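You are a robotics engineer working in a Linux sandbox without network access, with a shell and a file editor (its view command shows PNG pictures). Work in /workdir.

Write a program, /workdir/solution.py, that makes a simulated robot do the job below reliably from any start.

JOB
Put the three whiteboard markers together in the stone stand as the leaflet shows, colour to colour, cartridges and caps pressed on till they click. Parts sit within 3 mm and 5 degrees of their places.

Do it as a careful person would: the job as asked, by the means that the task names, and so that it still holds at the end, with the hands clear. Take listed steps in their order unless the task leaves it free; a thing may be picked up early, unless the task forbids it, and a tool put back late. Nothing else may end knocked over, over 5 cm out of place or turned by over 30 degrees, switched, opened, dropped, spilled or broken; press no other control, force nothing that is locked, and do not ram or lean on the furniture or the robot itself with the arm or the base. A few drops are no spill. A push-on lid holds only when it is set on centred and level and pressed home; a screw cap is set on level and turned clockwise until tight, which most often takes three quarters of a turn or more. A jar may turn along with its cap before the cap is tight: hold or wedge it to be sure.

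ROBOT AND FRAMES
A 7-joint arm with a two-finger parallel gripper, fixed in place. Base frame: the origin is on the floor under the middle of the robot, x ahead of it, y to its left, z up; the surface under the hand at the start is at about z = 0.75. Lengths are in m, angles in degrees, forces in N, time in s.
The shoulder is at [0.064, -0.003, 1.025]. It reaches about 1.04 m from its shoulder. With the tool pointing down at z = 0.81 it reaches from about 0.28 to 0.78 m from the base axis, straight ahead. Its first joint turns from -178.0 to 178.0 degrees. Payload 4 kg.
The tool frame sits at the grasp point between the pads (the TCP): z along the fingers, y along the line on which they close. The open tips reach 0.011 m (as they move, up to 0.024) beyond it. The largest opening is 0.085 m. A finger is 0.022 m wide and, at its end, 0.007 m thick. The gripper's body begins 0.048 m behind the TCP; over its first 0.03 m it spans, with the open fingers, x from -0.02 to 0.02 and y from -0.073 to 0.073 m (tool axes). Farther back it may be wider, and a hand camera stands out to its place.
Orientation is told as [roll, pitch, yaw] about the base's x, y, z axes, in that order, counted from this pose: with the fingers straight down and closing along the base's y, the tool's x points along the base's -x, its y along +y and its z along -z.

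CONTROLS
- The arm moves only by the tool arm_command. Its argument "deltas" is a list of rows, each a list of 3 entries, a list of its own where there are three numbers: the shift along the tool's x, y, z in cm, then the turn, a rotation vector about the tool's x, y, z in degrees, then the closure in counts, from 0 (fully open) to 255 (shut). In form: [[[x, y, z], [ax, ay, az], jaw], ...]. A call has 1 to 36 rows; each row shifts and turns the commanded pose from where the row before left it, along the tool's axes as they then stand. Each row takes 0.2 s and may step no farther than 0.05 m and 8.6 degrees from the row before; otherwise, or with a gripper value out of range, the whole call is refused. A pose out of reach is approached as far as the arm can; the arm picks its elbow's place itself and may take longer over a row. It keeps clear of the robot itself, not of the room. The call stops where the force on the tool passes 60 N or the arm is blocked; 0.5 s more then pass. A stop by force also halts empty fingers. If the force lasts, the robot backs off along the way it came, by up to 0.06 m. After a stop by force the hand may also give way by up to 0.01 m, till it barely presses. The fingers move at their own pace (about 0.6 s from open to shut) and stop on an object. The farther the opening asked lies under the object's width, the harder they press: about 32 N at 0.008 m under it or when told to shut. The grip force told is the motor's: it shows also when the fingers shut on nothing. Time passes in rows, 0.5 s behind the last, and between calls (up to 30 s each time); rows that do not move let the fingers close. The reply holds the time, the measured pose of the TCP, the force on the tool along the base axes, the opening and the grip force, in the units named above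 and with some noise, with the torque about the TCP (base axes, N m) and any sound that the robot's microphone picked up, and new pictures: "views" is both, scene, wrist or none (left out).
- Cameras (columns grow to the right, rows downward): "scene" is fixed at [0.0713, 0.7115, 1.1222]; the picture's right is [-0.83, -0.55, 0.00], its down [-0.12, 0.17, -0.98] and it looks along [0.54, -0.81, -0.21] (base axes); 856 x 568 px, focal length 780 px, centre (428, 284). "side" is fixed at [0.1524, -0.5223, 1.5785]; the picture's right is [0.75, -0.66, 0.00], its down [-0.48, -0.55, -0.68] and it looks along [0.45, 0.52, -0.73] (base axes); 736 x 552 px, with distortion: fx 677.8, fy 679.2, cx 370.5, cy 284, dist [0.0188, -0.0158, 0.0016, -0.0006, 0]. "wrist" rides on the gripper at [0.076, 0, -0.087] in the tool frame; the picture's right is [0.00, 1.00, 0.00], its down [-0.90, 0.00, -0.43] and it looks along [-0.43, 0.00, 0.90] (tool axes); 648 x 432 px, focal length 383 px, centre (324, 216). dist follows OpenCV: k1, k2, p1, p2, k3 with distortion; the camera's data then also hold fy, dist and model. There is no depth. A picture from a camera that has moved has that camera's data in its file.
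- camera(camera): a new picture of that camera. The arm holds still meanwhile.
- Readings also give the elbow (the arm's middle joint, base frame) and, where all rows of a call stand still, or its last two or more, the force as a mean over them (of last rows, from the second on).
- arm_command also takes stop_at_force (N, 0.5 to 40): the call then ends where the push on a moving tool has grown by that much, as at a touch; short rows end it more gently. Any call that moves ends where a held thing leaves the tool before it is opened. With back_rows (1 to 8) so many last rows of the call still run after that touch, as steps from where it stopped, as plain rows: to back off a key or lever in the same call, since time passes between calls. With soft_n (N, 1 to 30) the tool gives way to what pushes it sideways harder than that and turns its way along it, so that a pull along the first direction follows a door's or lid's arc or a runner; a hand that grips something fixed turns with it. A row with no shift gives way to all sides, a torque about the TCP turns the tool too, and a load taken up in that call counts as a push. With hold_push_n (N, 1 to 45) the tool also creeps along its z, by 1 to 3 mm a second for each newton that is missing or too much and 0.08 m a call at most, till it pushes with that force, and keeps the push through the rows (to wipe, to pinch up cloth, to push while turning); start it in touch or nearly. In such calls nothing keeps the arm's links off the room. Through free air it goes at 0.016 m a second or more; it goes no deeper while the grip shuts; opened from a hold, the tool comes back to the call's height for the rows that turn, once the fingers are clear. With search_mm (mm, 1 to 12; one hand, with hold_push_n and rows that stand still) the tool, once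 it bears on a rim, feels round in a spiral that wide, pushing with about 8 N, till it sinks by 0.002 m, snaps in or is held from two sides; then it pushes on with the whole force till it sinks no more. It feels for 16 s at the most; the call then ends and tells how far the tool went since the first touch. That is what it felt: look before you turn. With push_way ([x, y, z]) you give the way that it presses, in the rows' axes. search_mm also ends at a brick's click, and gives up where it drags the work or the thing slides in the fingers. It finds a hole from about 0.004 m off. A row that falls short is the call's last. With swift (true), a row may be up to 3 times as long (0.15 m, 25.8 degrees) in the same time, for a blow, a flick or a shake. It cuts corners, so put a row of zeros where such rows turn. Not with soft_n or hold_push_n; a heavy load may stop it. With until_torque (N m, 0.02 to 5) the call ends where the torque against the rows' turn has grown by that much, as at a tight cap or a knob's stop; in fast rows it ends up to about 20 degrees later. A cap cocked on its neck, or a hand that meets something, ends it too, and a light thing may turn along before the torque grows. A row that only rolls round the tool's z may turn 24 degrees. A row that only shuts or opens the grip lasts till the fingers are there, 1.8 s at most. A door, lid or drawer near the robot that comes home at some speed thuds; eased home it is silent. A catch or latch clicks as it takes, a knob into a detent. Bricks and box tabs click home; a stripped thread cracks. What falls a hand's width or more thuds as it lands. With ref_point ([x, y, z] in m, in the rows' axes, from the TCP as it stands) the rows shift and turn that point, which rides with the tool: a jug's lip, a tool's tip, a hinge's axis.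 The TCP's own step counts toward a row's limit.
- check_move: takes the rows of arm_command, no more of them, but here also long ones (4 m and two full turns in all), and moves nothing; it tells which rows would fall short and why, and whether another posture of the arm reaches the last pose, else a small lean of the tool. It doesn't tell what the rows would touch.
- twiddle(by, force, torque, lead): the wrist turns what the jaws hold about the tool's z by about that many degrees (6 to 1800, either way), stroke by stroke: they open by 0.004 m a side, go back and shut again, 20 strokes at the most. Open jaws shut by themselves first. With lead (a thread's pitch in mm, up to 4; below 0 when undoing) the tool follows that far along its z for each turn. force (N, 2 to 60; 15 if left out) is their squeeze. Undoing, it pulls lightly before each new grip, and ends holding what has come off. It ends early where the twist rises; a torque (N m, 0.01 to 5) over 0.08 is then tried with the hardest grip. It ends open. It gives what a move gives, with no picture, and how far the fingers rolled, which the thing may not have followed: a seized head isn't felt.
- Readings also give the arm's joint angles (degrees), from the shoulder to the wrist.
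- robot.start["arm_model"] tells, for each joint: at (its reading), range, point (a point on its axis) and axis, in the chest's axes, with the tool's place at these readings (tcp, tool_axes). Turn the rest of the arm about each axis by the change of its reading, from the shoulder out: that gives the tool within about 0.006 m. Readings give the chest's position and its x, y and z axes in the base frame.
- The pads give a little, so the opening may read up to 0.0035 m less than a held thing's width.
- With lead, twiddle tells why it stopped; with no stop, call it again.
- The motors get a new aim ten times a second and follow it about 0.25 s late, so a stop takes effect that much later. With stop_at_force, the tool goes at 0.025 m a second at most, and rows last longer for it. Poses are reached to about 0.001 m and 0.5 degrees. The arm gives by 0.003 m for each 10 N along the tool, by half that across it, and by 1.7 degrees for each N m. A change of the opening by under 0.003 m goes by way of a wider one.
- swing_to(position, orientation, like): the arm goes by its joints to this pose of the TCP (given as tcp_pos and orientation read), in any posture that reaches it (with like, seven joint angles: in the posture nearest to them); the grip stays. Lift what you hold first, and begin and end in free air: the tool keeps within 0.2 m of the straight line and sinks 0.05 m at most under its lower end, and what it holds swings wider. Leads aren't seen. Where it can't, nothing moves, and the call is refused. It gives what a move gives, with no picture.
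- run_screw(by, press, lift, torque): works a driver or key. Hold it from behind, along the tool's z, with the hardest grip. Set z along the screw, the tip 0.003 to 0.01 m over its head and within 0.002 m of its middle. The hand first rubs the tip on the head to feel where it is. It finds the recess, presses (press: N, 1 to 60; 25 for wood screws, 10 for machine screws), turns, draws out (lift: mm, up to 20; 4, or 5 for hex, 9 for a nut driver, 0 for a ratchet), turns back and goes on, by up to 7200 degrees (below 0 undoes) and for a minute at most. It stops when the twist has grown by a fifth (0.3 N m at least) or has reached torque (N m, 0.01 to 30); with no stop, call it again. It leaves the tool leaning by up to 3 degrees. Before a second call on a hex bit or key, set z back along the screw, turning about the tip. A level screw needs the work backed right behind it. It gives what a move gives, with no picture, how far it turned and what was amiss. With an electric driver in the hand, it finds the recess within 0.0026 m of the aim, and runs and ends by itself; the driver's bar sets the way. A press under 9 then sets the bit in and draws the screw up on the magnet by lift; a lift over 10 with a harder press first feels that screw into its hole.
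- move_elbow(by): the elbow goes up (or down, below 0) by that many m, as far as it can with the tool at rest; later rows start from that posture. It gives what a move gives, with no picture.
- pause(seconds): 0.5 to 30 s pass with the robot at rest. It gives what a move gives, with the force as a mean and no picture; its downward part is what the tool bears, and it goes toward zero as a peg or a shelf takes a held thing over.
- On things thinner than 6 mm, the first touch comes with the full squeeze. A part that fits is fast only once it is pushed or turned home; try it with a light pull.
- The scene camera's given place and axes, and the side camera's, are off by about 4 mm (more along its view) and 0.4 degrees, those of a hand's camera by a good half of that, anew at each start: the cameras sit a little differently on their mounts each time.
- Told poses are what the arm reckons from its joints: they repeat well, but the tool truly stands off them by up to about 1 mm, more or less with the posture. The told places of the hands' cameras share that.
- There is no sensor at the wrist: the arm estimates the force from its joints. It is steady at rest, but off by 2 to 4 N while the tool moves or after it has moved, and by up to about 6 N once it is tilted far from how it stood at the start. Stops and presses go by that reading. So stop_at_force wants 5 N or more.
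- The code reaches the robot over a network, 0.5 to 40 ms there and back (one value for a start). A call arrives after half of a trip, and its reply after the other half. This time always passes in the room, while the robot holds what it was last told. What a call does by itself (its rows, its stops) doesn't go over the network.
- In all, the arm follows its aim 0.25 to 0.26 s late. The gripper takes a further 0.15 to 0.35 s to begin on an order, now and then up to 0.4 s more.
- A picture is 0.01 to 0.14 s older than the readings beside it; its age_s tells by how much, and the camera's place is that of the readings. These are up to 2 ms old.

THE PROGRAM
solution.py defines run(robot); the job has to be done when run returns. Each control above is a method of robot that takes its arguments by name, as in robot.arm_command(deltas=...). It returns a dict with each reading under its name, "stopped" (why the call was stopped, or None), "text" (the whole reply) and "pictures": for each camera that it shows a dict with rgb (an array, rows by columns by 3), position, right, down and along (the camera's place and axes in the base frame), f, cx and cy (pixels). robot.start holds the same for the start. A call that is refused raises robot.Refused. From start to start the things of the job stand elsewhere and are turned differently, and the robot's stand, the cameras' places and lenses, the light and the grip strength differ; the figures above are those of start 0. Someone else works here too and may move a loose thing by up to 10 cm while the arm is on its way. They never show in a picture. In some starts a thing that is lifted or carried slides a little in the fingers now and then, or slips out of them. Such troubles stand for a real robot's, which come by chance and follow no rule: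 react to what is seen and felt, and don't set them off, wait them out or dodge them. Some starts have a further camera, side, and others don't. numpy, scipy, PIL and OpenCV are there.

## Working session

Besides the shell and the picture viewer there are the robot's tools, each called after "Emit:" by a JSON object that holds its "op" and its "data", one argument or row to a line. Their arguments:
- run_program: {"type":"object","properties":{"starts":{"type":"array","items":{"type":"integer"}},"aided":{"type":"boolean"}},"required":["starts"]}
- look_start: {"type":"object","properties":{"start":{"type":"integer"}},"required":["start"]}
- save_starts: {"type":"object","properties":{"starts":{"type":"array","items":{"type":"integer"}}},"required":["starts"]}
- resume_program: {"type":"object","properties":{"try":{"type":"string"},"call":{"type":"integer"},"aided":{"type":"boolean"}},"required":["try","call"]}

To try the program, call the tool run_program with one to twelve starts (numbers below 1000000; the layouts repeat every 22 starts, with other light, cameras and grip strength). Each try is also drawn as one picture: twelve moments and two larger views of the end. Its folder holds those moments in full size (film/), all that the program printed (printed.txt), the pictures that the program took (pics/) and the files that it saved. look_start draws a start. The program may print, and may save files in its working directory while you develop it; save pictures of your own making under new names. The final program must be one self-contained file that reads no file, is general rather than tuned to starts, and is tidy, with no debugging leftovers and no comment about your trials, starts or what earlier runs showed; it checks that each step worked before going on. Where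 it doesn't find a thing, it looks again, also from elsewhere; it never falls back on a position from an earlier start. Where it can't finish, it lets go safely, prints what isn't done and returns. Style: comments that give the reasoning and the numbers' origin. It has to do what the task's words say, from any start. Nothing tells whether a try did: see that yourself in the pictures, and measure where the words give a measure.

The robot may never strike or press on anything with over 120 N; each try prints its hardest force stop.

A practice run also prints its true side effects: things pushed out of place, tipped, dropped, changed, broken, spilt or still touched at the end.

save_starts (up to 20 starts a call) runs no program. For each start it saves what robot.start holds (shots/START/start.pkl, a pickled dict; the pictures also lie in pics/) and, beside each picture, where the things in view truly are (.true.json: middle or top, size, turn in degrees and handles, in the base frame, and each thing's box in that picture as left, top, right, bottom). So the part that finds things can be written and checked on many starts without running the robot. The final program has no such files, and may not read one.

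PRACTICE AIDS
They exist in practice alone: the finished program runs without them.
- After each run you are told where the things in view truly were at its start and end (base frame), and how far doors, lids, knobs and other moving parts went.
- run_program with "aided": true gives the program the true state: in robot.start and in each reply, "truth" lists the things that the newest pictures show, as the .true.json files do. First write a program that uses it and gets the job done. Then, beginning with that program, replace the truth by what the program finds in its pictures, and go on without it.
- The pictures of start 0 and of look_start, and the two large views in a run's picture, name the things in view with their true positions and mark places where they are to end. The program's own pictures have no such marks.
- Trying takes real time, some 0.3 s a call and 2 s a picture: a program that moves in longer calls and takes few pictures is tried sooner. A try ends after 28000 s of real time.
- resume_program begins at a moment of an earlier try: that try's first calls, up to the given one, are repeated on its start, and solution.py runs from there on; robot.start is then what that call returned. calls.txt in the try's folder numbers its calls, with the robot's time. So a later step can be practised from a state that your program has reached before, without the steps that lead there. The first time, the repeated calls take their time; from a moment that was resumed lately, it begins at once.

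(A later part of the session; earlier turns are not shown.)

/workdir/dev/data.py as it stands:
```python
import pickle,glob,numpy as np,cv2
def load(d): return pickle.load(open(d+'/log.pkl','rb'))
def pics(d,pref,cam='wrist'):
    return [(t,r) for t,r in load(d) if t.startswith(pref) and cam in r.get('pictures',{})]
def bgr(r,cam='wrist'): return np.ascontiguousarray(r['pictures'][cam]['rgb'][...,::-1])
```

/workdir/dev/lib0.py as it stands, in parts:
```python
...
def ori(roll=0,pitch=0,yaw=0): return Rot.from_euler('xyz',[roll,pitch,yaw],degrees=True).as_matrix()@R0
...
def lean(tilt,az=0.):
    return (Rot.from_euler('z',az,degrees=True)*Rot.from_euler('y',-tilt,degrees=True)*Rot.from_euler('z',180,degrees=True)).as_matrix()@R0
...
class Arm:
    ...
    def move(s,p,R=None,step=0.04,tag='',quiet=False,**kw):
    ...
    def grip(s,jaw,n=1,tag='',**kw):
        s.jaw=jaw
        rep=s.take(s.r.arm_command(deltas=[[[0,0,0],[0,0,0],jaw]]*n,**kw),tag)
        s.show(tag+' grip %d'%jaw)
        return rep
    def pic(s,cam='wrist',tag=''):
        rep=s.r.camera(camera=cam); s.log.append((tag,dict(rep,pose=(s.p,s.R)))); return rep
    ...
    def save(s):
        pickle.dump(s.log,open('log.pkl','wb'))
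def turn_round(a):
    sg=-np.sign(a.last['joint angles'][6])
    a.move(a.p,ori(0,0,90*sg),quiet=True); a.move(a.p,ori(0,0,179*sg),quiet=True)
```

View /workdir/pics/m1.png

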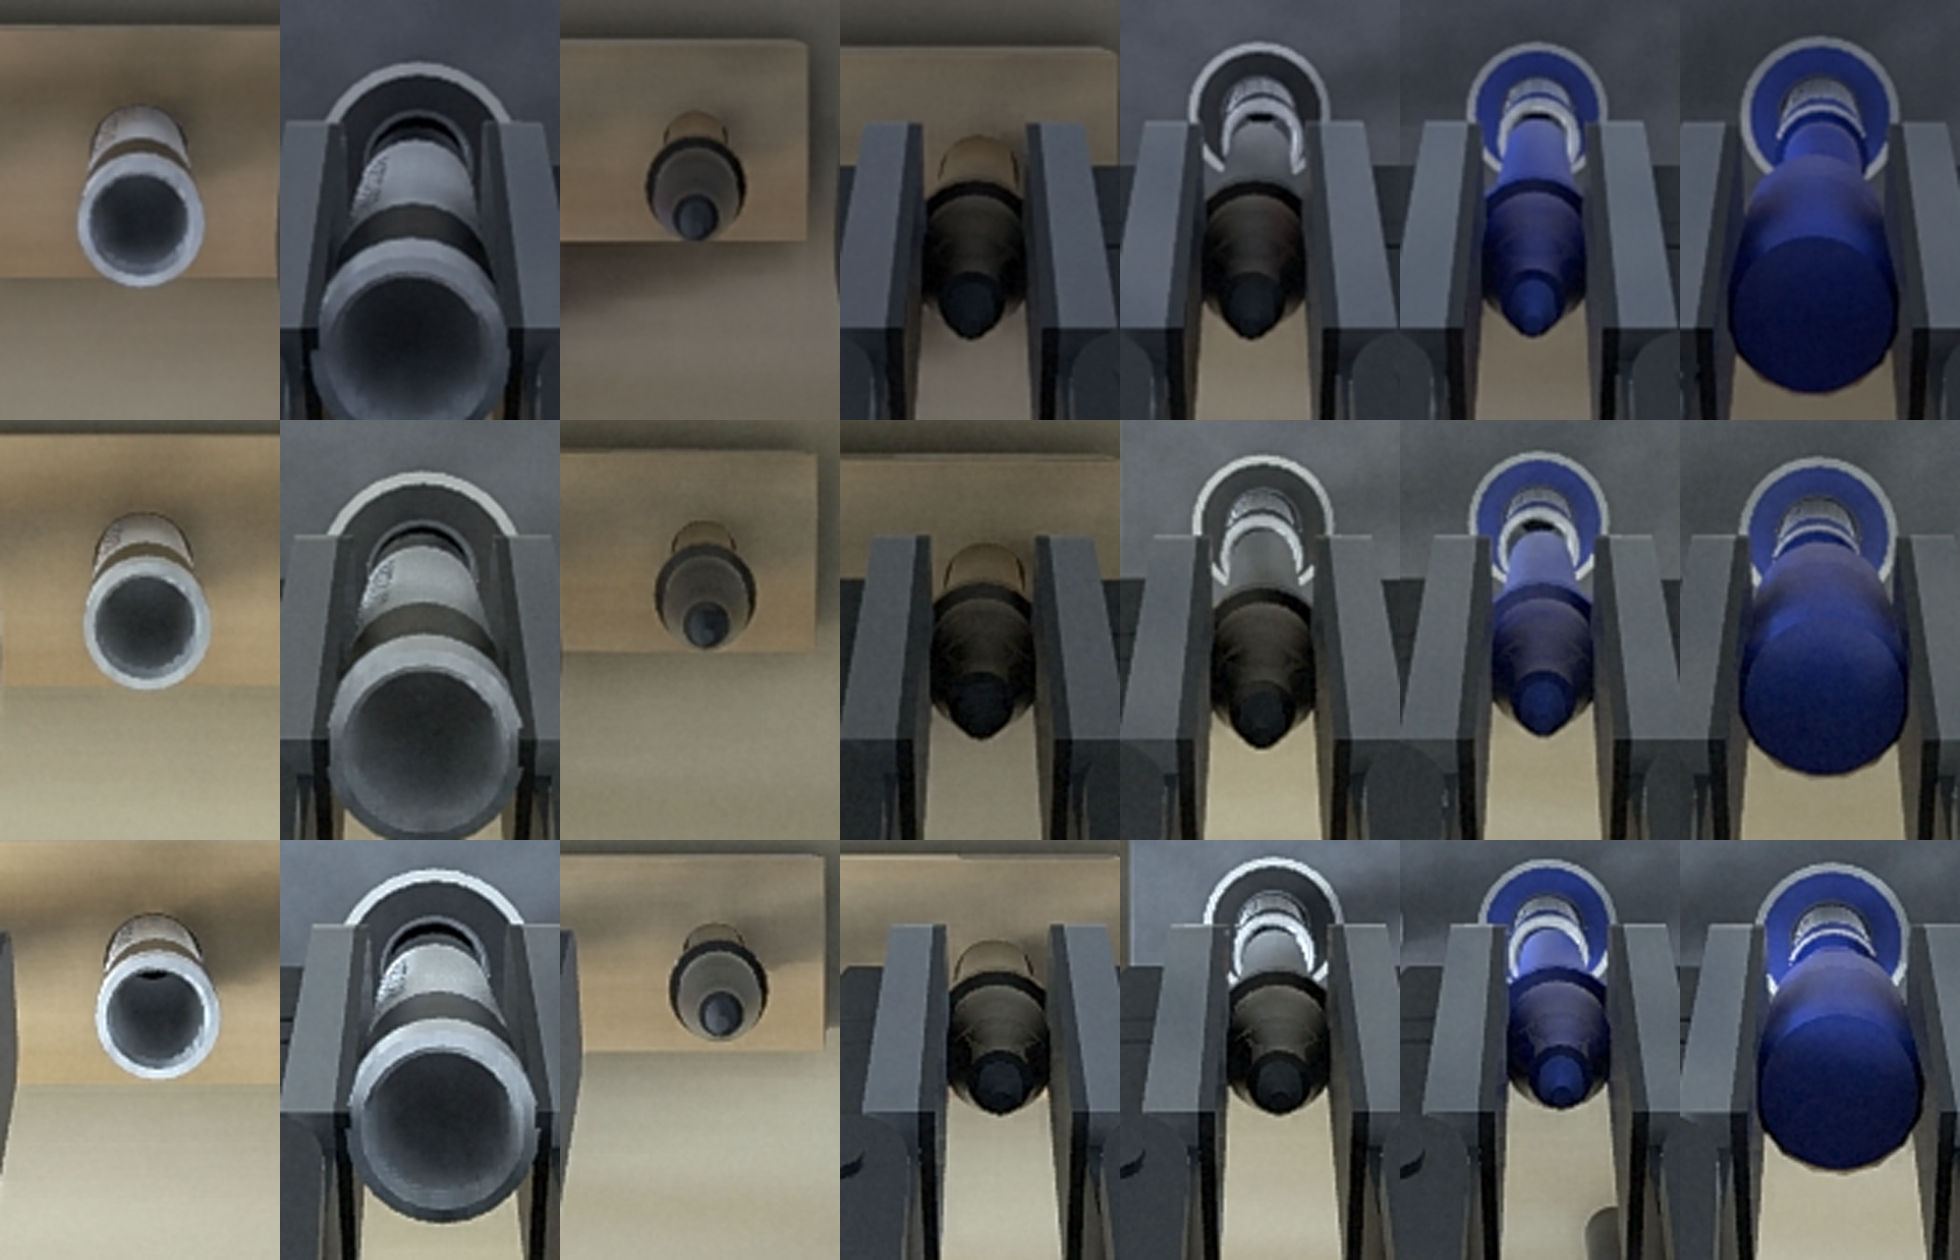

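```bash
cd /workdir; python3 - <<'E'
import sys; sys.path.insert(0,'dev')
from data import *; from lib0 import *
for s in (0,1,5,9,13,20):
    st=pickle.load(open(f'shots/{s}/start.pkl','rb')); p=st['pictures']['wrist']; R=ori(*st['orientation'])
    print(np.round(R.T@(p['position']-st['tcp_pos']),4),np.round(R.T@p['along'],4),np.round(R.T@p['right'],4),p['f'],p['cx'],p['cy'],[k for k in p])
log=load('runs/005_start0')
W=[r for t,r in log if 'wrist' in r.get('pictures',{})]
def rect(p,z,x0,x1,y0,y1,s):
    X,Y=np.meshgrid(np.arange(x1,x0,-s),np.arange(y1,y0,-s),indexing='ij')
    d=np.stack([X,Y,X*0+z],-1)-p['position']
    return cv2.remap(p['rgb'],(p['cx']+p['f']*(d@p['right'])/(d@p['along'])).astype('f4'),(p['cy']+p['f']*(d@p['down'])/(d@p['along'])).astype('f4'),cv2.INTER_CUBIC)
p=W[6]['pictures']['wrist']
im=rect(p,0.801,0.625,0.675,-0.105,0.065,0.0001).astype(float)
w=(im.min(2)>130)
n,lab,stt,cen=cv2.connectedComponentsWithStats(w.astype('u1'))
big=[i for i in range(1,n) if stt[i,4]>8000]; print(cen[big],stt[big])
pitch=(cen[big][:,0].max()-cen[big][:,0].min())/2; k=60/pitch
c=cen[sorted(big,key=lambda i:cen[i,0])[1]]
yy,xx=np.mgrid[:im.shape[0],:im.shape[1]]; rr=np.hypot(xx-c[0],yy-c[1])*k
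for r in np.arange(8.5,21,0.3): print(round(r,1),np.round(im[(rr>r-.15)&(rr<r+.15)].mean(0)),end='; ')
p=W[1]['pictures']['wrist']
a=rect(p,0.787,0.48,0.83,-0.37,0.33,0.0005); b=rect(p,0.759,0.48,0.83,-0.37,0.33,0.0005)
for im in (a,b):
    for x in np.arange(0.5,0.83,0.05): cv2.line(im,(0,int((0.83-x)/0.0005)),(1400,int((0.83-x)/0.0005)),(0,255,0),1)
    for y in np.arange(-0.32,0.33,0.05): cv2.line(im,(int((0.33-y)/0.0005),0),(int((0.33-y)/0.0005),700),(0,255,0),1)
cv2.imwrite('pics/m1.png',np.vstack([a[150:520],b])[...,::-1])
E
cat > dev/e5.py <<'E'
def run(robot):
    a=Arm(robot)
    import sys; sys.stdout=open('out.txt','w')
    turn_round(a)
    c=robot.start['pictures']['scene']
    az=np.degrees(np.arctan2(c['right'][1],c['right'][0]))+180
    P=c['position']+0.55*c['along']; P[2]=0.95
    for h,j in ((az,150),(az-90,150),(az-90,0),(az-90,195)):
        a.jaw=j; a.move(P,lean(0,h)); a.grip(j); a.pic('scene',tag='hand')
    a.move(P+[0,0,0.12],lean(0,az-90)); a.pic('scene',tag='hand')
    a.save()
E
cat dev/lib0.py dev/e5.py > solution.py
```

```text
[ 0.0766 -0.     -0.087 ] [-4.300e-01  2.000e-04  9.029e-01] [ 2.e-04  1.e+00 -2.e-04] 383.3 324.0 216.0 ['position', 'right', 'down', 'along', 'f', 'cx', 'cy', 'age_s', 'rgb']
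[ 0.0748  0.0004 -0.0869] [-4.301e-01 -5.000e-04  9.028e-01] [-1.e-03  1.e+00  1.e-04] 383.3 324.0 216.0 ['position', 'right', 'down', 'along', 'f', 'cx', 'cy', 'age_s', 'rgb']
[ 0.0757  0.0007 -0.0869] [-0.4299  0.001   0.9029] [ 1.e-04  1.e+00 -8.e-04] 383.3 324.0 216.0 ['position', 'right', 'down', 'along', 'f', 'cx', 'cy', 'age_s', 'rgb']
[ 0.0758 -0.0009 -0.087 ] [-4.302e-01  3.000e-04  9.028e-01] [-6.e-04  1.e+00 -7.e-04] 383.3 324.0 216.0 ['position', 'right', 'down', 'along', 'f', 'cx', 'cy', 'age_s', 'rgb']
[ 0.0762 -0.0002 -0.0869] [-4.291e-01  9.000e-04  9.033e-01] [ 5.e-04  1.e+00 -8.e-04] 383.3 324.0 216.0 ['position', 'right', 'down', 'along', 'f', 'cx', 'cy', 'age_s', 'rgb']
[ 0.0763  0.0006 -0.087 ] [-0.4302 -0.0019  0.9027] [-0.0012  1.      0.0016] 383.3 324.0 216.0 ['position', 'right', 'down', 'along', 'f', 'cx', 'cy', 'age_s', 'rgb']
[[1458.54843111  243.80721351]
 [ 866.14773259  246.96196183]
 [ 277.04007732  250.79806701]] [[ 1266    48   389   389 23456]
 [  671    52   388   388 23529]
 [   79    56   385   388 23280]]
8.5 [17. 18. 21.]; 8.8 [18. 20. 23.]; 9.1 [29. 31. 36.]; 9.4 [50. 51. 57.]; 9.7 [65. 63. 69.]; 10.0 [77. 64. 70.]; 10.3 [99. 65. 70.]; 10.6 [126.  67.  71.]; 10.9 [140.  58.  60.]; 11.2 [142.  44.  44.]; 11.5 [144.  38.  37.]; 11.8 [147.  37.  37.]; 12.1 [148.  37.  37.]; 12.4 [148.  37.  36.]; 12.7 [148.  37.  36.]; 13.0 [148.  37.  37.]; 13.3 [148.  37.  37.]; 13.6 [148.  37.  36.]; 13.9 [148.  37.  36.]; 14.2 [148.  37.  36.]; 14.5 [148.  37.  37.]; 14.8 [148.  37.  37.]; 15.1 [148.  37.  37.]; 15.4 [148.  37.  37.]; 15.7 [148.  37.  37.]; 16.0 [149.  37.  37.]; 16.3 [147.  37.  37.]; 16.6 [142.  37.  37.]; 16.9 [136.  44.  44.]; 17.2 [141.  71.  73.]; 17.5 [163. 120. 123.]; 17.8 [180. 162. 166.]; 18.1 [182. 179. 184.]; 18.4 [176.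 179. 184.]; 18.7 [175. 179. 185.]; 19.0 [177. 182. 187.]; 19.3 [169. 173. 179.]; 19.6 [131. 135. 141.]; 19.9 [86. 90. 96.]; 20.2 [67. 71. 78.]; 20.5 [67. 71. 79.]; 20.8 [69. 73. 81.]; 
```

View /workdir/pics/m1.png

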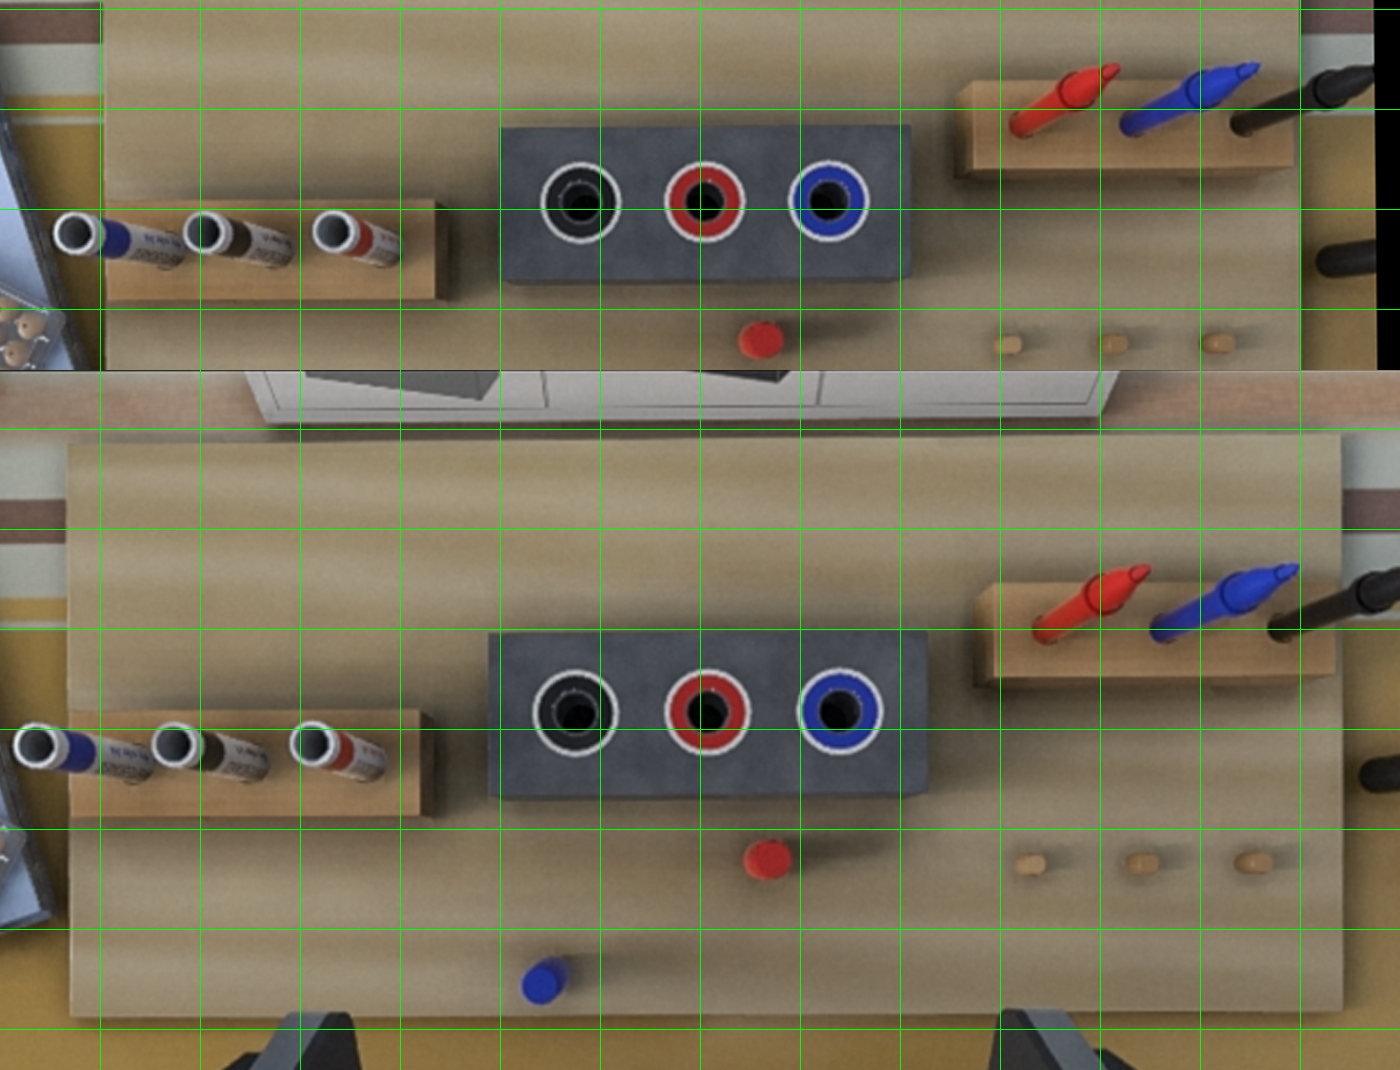

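Emit:
{"op": "run_program", "data": {
  "starts": [0]
}}

```text
start 0: the program ran to its end; ended at 18 s after 16 calls; force stops 0; side effects: none; picture: runs/010_start0/film.png
truly, at the start (base frame, m): black marker barrel middle [0.63, 0.195, 0.806], turned -90.0 degrees; red marker barrel middle [0.63, 0.14, 0.806], turned -90.0 degrees; blue marker barrel middle [0.63, 0.25, 0.806], turned -90.0 degrees; black ink cartridge middle [0.69, -0.29, 0.817], turned -90.0 degrees; black ribbed cap middle [0.624, -0.363, 0.772], turned -175.0 degrees; red ink cartridge middle [0.69, -0.18, 0.817], turned -90.0 degrees; red ribbed cap middle [0.583, -0.049, 0.781], turned -164.0 degrees; blue ink cartridge middle [0.69, -0.235, 0.817], turned -90.0 degrees; blue ribbed cap middle [0.526, 0.057, 0.781], turned 3.0 degrees; wooden bead middle [0.536, 0.358, 0.771], turned -90.0 degrees; wooden bead middle [0.545, 0.371, 0.771], turned 35.0 degrees; wooden bead middle [0.55, 0.351, 0.771], turned -65.0 degrees; wooden bead middle [0.55, 0.385, 0.771], turned 160.0 degrees; wooden bead middle [0.559, 0.364, 0.771], turned 60.0 degrees; wooden bead middle [0.565, 0.344, 0.771], turned -40.0 degrees; wooden bead middle [0.564, 0.378, 0.771], turned -175.0 degrees
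truly, at the end (base frame, m): black marker barrel middle [0.63, 0.195, 0.806], turned -90.0 degrees; red marker barrel middle [0.63, 0.14, 0.806], turned -90.0 degrees; blue marker barrel middle [0.63, 0.25, 0.806], turned -90.0 degrees; black ink cartridge middle [0.69, -0.29, 0.817], turned -90.0 degrees; black ribbed cap middle [0.624, -0.363, 0.772], turned -175.0 degrees; red ink cartridge middle [0.69, -0.18, 0.817], turned -90.0 degrees; red ribbed cap middle [0.583, -0.049, 0.781], turned -164.0 degrees; blue ink cartridge middle [0.69, -0.235, 0.817], turned -90.0 degrees; blue ribbed cap middle [0.526, 0.057, 0.781], turned 3.0 degrees; wooden bead middle [0.536, 0.358, 0.771], turned -90.0 degrees; wooden bead middle [0.55, 0.351, 0.771], turned -65.0 degrees; wooden bead middle [0.545, 0.371, 0.771], turned 35.0 degrees; wooden bead middle [0.565, 0.344, 0.771], turned -40.0 degrees; wooden bead middle [0.559, 0.364, 0.771], turned 60.0 degrees; wooden bead middle [0.55, 0.385, 0.771], turned 160.0 degrees; wooden bead middle [0.579, 0.337, 0.771], turned -14.0 degrees
```

```bash
cd /workdir; python3 - <<'E'
import sys; sys.path.insert(0,'dev')
from data import *; from lib0 import *
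for d in ('runs/005_start0','runs/008_start1'):
    out=[]
    for t,r in load(d):
        if 'wrist' in r.get('pictures',{}):
            p=r['pictures']['wrist']
            tcp,R=r['pose'] if 'pose' in r else (np.array(r['tcp_pos']),ori(*r['orientation']))
            out.append(np.r_[R.T@(p['position']-tcp)*1000,np.degrees(Rot.from_matrix(R.T@np.c_[p['right'],p['down'],p['along']]@np.array([[0,1,0],[-.9028,0,-.43],[-.43,0,.9028]])).as_rotvec())])
    out=np.array(out); print(np.round(out[:8],2)); print('mean',out.mean(0).round(2),'sd',out.std(0).round(2))
log=load('runs/010_start0'); ims=[]
for i,(t,r) in enumerate([x for x in log if x[0]=='hand']):
    p=r['pictures']['scene']; tcp,R=r['pose']; s=0.0005
    ax=R[:,0] if i==0 else R[:,1]
    w=(-0.13,0.13) if i==0 else (-0.09,0.09)
    U,V=np.meshgrid(np.arange(*w,s),np.arange(-0.36,0.04,s))
    d=tcp+U[...,None]*ax+V[...,None]*R[:,2]-p['position']
    im=cv2.remap(bgr(r,'scene'),(p['cx']+p['f']*(d@p['right'])/(d@p['along'])).astype('f4'),(p['cy']+p['f']*(d@p['down'])/(d@p['along'])).astype('f4'),cv2.INTER_CUBIC)
    im=np.clip(255*(im/255.)**0.6,0,255).astype('u1')
    for u in np.arange(-0.12,0.13,0.02):
        x=int(round((u-w[0])/s)); cv2.line(im,(x,0),(x,800),(0,200,0) if abs(u)>1e-6 else (0,0,255),1)
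    for v in np.arange(-0.34,0.04,0.02):
        y=int(round((v+0.36)/s)); cv2.line(im,(0,y),(600,y),(0,200,0) if abs(v)>1e-6 else (0,0,255),1); cv2.putText(im,'%d'%round(v*1000),(0,y),0,0.4,(0,0,255))
    ims.append(im[200:])
cv2.imwrite('pics/m1.png',np.hstack(ims[:4]))
E
```

```text
[[ 7.660e+01 -1.000e-02 -8.700e+01 -1.000e-02  0.000e+00 -1.000e-02]
 [ 7.467e+01  1.000e-02 -8.771e+01  6.000e-02 -3.000e-02  4.000e-02]
 [ 7.449e+01  1.900e-01 -8.780e+01  4.000e-02 -1.000e-02  1.000e-02]
 [ 7.452e+01 -1.000e-02 -8.740e+01  2.000e-02 -3.000e-02  2.000e-02]
 [ 7.456e+01 -2.900e-01 -8.776e+01  1.200e-01 -7.000e-02 -1.000e-02]
 [ 7.468e+01 -2.000e-01 -8.749e+01 -2.000e-02 -0.000e+00 -1.000e-02]
 [ 7.507e+01 -3.000e-01 -8.737e+01 -1.000e-02  2.000e-02  2.000e-02]
 [ 7.475e+01 -2.000e-01 -8.767e+01  0.000e+00 -4.000e-02  5.000e-02]]
mean [ 7.498e+01 -1.600e-01 -8.758e+01  2.000e-02 -1.000e-02  0.000e+00] sd [0.63 0.2  0.26 0.04 0.05 0.04]
[[ 7.480e+01  4.000e-01 -8.690e+01  1.000e-02 -1.000e-02  6.000e-02]
 [ 7.658e+01 -7.000e-01 -8.664e+01  3.000e-02 -4.000e-02  3.000e-02]
 [ 7.667e+01 -2.000e-01 -8.660e+01  1.000e-02 -6.000e-02  7.000e-02]
 [ 7.684e+01 -2.000e-01 -8.674e+01 -2.000e-02 -4.000e-02  6.000e-02]
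 [ 7.649e+01 -4.000e-01 -8.668e+01  2.000e-02 -5.000e-02  6.000e-02]
 [ 7.666e+01 -6.500e-01 -8.633e+01 -0.000e+00  1.000e-02  4.000e-02]
 [ 7.638e+01 -6.400e-01 -8.642e+01 -1.000e-02 -4.000e-02  7.000e-02]
 [ 7.668e+01 -4.400e-01 -8.657e+01 -1.000e-02  1.000e-02  7.000e-02]]
mean [ 7.649e+01 -4.600e-01 -8.664e+01 -1.000e-02 -3.000e-02  4.000e-02] sd [0.31 0.21 0.17 0.04 0.04 0.03]
```

View /workdir/pics/m1.png

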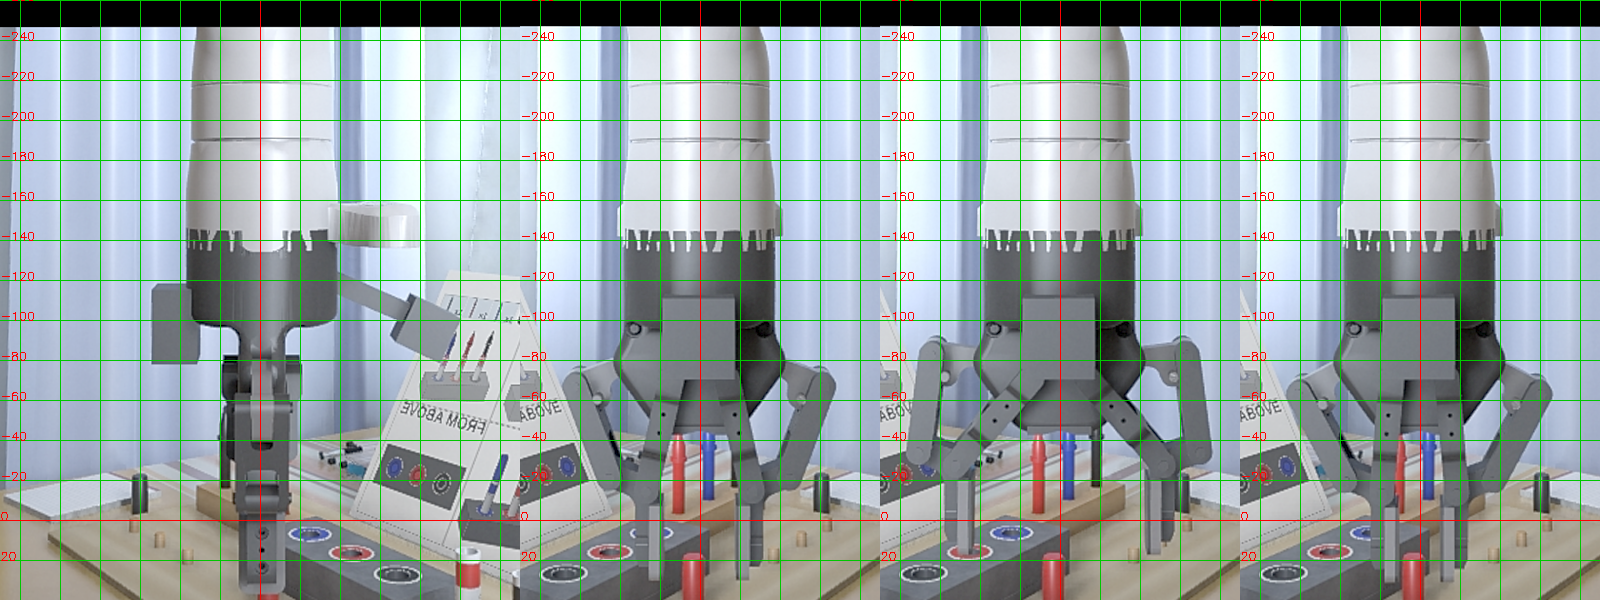

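```bash
cd /workdir && ls && cat dev/lib0.py && cat dev/e4.py && cat dev/data.py && cat mont.py
```

```text
dev
mont.py
pics
runs
shots
solution.py
start0
tab.py
import numpy as np, cv2, pickle, time
from scipy.spatial.transform import Rotation as Rot
R0=np.diag([-1.,1.,-1.])
Z=np.array([0,0,1.])
def ori(roll=0,pitch=0,yaw=0): return Rot.from_euler('xyz',[roll,pitch,yaw],degrees=True).as_matrix()@R0
def jaw_for(gap): return int(np.clip(round(255*(1-gap/0.085)),0,255))
def lean(tilt,az=0.):
    return (Rot.from_euler('z',az,degrees=True)*Rot.from_euler('y',-tilt,degrees=True)*Rot.from_euler('z',180,degrees=True)).as_matrix()@R0
KNOWN={'stopped','text','time_s','tcp_pos','orientation','wrist_force','torque','finger_gap','grasp_force','joint angles','elbow',"joints allow a turn about the tool's z of",'chest position','chest axes','truth','pictures'}
class Arm:
    def __init__(s,robot):
        s.r=robot; s.jaw=0; s.log=[]; s.take(robot.start); s.cp,s.cR=s.p.copy(),s.R.copy()
    def take(s,rep,tag=''):
        s.last=rep; s.p=np.array(rep['tcp_pos']); s.R=ori(*rep['orientation'])
        s.log.append((tag,dict(rep)))
        return rep
    def rows(s,p,R,step=0.04,turn=8.0):
        p0=s.cp; Rc=s.cR
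        rv=Rot.from_matrix(Rc.T@R).as_rotvec()
        n=int(max(1,np.ceil(np.linalg.norm(p-p0)/step),np.ceil(np.degrees(np.linalg.norm(rv))/turn)))
        out=[]
        for i in range(n):
            out.append([(Rc.T@(p-p0)/n*100).tolist(),np.degrees(rv/n).tolist(),s.jaw])
            Rc=Rc@Rot.from_rotvec(rv/n).as_matrix()
        return out
    def show(s,tag):
        rep=s.last
        print(tag,'cmd',np.round(s.cp,4),'err',np.round((s.p-s.cp)*1000,1),'ang',np.round(np.degrees(Rot.from_matrix(s.R@s.cR.T).as_rotvec()),1),'F',rep['wrist_force'],'g',rep['finger_gap'],rep['grasp_force'],rep['stopped'] or '',{k:v for k,v in rep.items() if k not in KNOWN} or '')
    def move(s,p,R=None,step=0.04,tag='',quiet=False,**kw):
        p=np.array(p,float); R=s.cR if R is None else R
        rows=s.rows(p,R,step)
        for i in range(0,len(rows),36):
            rep=s.take(s.r.arm_command(deltas=rows[i:i+36],**kw),tag)
            if rep['stopped']: break
        s.cp,s.cR=p,R
        if not quiet or (rep['stopped'] and 'as much as was asked' not in rep['stopped']): s.show(tag)
        if rep['stopped']: s.cp,s.cR=s.p.copy(),s.R.copy()
        return rep
    def grip(s,jaw,n=1,tag='',**kw):
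        s.jaw=jaw
        rep=s.take(s.r.arm_command(deltas=[[[0,0,0],[0,0,0],jaw]]*n,**kw),tag)
        s.show(tag+' grip %d'%jaw)
        return rep
    def pic(s,cam='wrist',tag=''):
        rep=s.r.camera(camera=cam); s.log.append((tag,dict(rep,pose=(s.p,s.R)))); return rep
    def truth(s,word):
        for t in s.log[-1][1].get('truth',[]):
            if word in t['name']: print('    truth',t['name'],t['centre'],t['tilt'],t['foot_top_z'])
    def save(s):
        pickle.dump(s.log,open('log.pkl','wb'))
def turn_round(a):
    sg=-np.sign(a.last['joint angles'][6])
    a.move(a.p,ori(0,0,90*sg),quiet=True); a.move(a.p,ori(0,0,179*sg),quiet=True)
def run(robot):
    import sys; sys.stdout=open('out.txt','w')
    a=Arm(robot)
    try: go(a,robot)
    finally: a.save(); sys.stdout.flush()
def go(a,robot):
    T={}
    def upd(tag=''):
        for t in a.log[-1][1].get('truth',[]):
            n=t['name']
            if n in T and n!=held[0] and any(w in n for w in ('marker','ribbed','ink cart','pad')) and (np.linalg.norm(np.array(T[n]['centre'])-t['centre'])>0.003): print('  MOVED',tag,n,T[n]['centre'],'->',t['centre'],t.get('tilt'),'tcp',a.p, a.last['time_s'])
            T[n]=t
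    held=[None]
    L=lean(25)
    def G(x,y,z,R=L): return np.array([x,y,z])-0.005*R[:,2]
    def mv(p,R=None,**kw):
        r=a.move(p,R,quiet=True,**kw); upd()
        h=[l for l in r['text'].split('\n') if l.startswith('heard')]
        if h: print('   ',h)
        return r
    def pic(tag): a.pic(tag=tag); upd()
    def inhand(n,tag):
        t=T[n]; print('   ',tag,'rel mm',np.round((np.array(t['centre'])-a.p)*1000),'tilt',t['tilt'],'gap',a.last['finger_gap'],a.last['grasp_force'])
        return np.array(t['centre'])-a.p
    upd()
    mv([a.p[0],a.p[1],1.10]); turn_round(a)
    mv([0.55,0,1.10],L); pic('find')
    S=np.array(T['stone marker stand']['centre'])
    for dy in (0.17,-0.03,-0.24):
        mv([S[0]-0.10,S[1]+dy,1.03]); pic('survey')
    holes={'black':S[:2]+[0,0.06],'red':S[:2],'blue':S[:2]+[0,-0.06]}
    for kind,gz,seat,top in (('marker barrel',0.074,0.769,0.801),('ink cartridge',0.106,0.783,0.863),('ribbed cap',0.036,0.867,0.900)):
        for col in ('black','red','blue'):
            n=col+' '+kind; print(n); ok=False
            for k in range(3):
                c=T[n]['centre']; a.jaw=0
                mv([a.cp[0],a.cp[1],max(a.cp[2],0.95)])
                mv(G(c[0],c[1]+0.0,0.95)-[0.02,0,0]); pic('near '+n); c=T[n]['centre']
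                if T[n]['tilt']>5: 
                    print('   lying',T[n]); mv(G(c[0],c[1],0.85)-[0.02,0,0]); pic('lying '+n); break
                a.jaw=150
                mv(G(c[0],c[1],0.95))
                mv(G(c[0],c[1],T[n]['foot_top_z'][1]+0.035)); pic('over '+n)
                if np.linalg.norm(np.array(T[n]['centre'])-c)<0.003: ok=True;break
            if not ok: continue
            z=T[n]['foot_top_z'][0]+gz
            r=mv(G(c[0],c[1],z),stop_at_force=6,step=0.01)
            if r['stopped']: print('   bumped'); continue
            held[0]=n; a.jaw=255; mv(a.cp); mv(a.cp); r0=inhand(n,'gripped'); pic('gripped '+n)
            mv(a.cp+[0,0,0.04],step=0.01); inhand(n,'lifted'); 
            up=max(top+0.015,0.915 if 'cap' in n else 0.89)+gz
            mv([a.cp[0],a.cp[1],up]); inhand(n,'high')
            h=holes[col]; mv(G(h[0],h[1],up)); inhand(n,'across')
            mv(G(h[0],h[1],top+gz+0.015)); pic('held '+n); r1=inhand(n,'held')
            if np.linalg.norm(r1-r0)>0.0025: a.pic('scene',tag='slip'); a.pic('side'); pic('slip')
            if a.last['finger_gap']>0.005:
                mv(a.cp+np.r_[h-np.array(T[n]['centre'][:2]),0])
                mv(a.cp-[0,0,top-seat+0.025],stop_at_force=7,step=0.005); inhand(n,'in')
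            a.jaw=150; mv(a.cp); mv(a.cp); mv([a.cp[0],a.cp[1],0.96]); pic('done '+n); held[0]=None
            print('    end',T[n]['centre'],T[n]['tilt'])
import pickle,glob,numpy as np,cv2
def load(d): return pickle.load(open(d+'/log.pkl','rb'))
def pics(d,pref,cam='wrist'):
    return [(t,r) for t,r in load(d) if t.startswith(pref) and cam in r.get('pictures',{})]
def bgr(r,cam='wrist'): return np.ascontiguousarray(r['pictures'][cam]['rgb'][...,::-1])
import sys,cv2,numpy as np
def mont(files,out,cols=3,w=620):
    ims=[]
    for f in files:
        im=cv2.imread(f) if isinstance(f,str) else f
        if im is None: im=np.zeros((400,600,3),np.uint8)
        im=cv2.resize(im,(w,int(im.shape[0]*w/im.shape[1])),interpolation=cv2.INTER_AREA if im.shape[1]>w else cv2.INTER_CUBIC)
        if isinstance(f,str): cv2.putText(im,f[-34:],(4,14),0,0.45,(0,255,255),1)
        ims.append(im)
    h=max(i.shape[0] for i in ims)
    ims=[np.pad(i,((0,h-i.shape[0]),(0,0),(0,0))) for i in ims]
    while len(ims)%cols: ims.append(np.zeros_like(ims[0]))
    cv2.imwrite(out,np.vstack([np.hstack(ims[i:i+cols]) for i in range(0,len(ims),cols)]))
if __name__=='__main__':
    mont(sys.argv[4:],sys.argv[1],int(sys.argv[2]),int(sys.argv[3]))
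```

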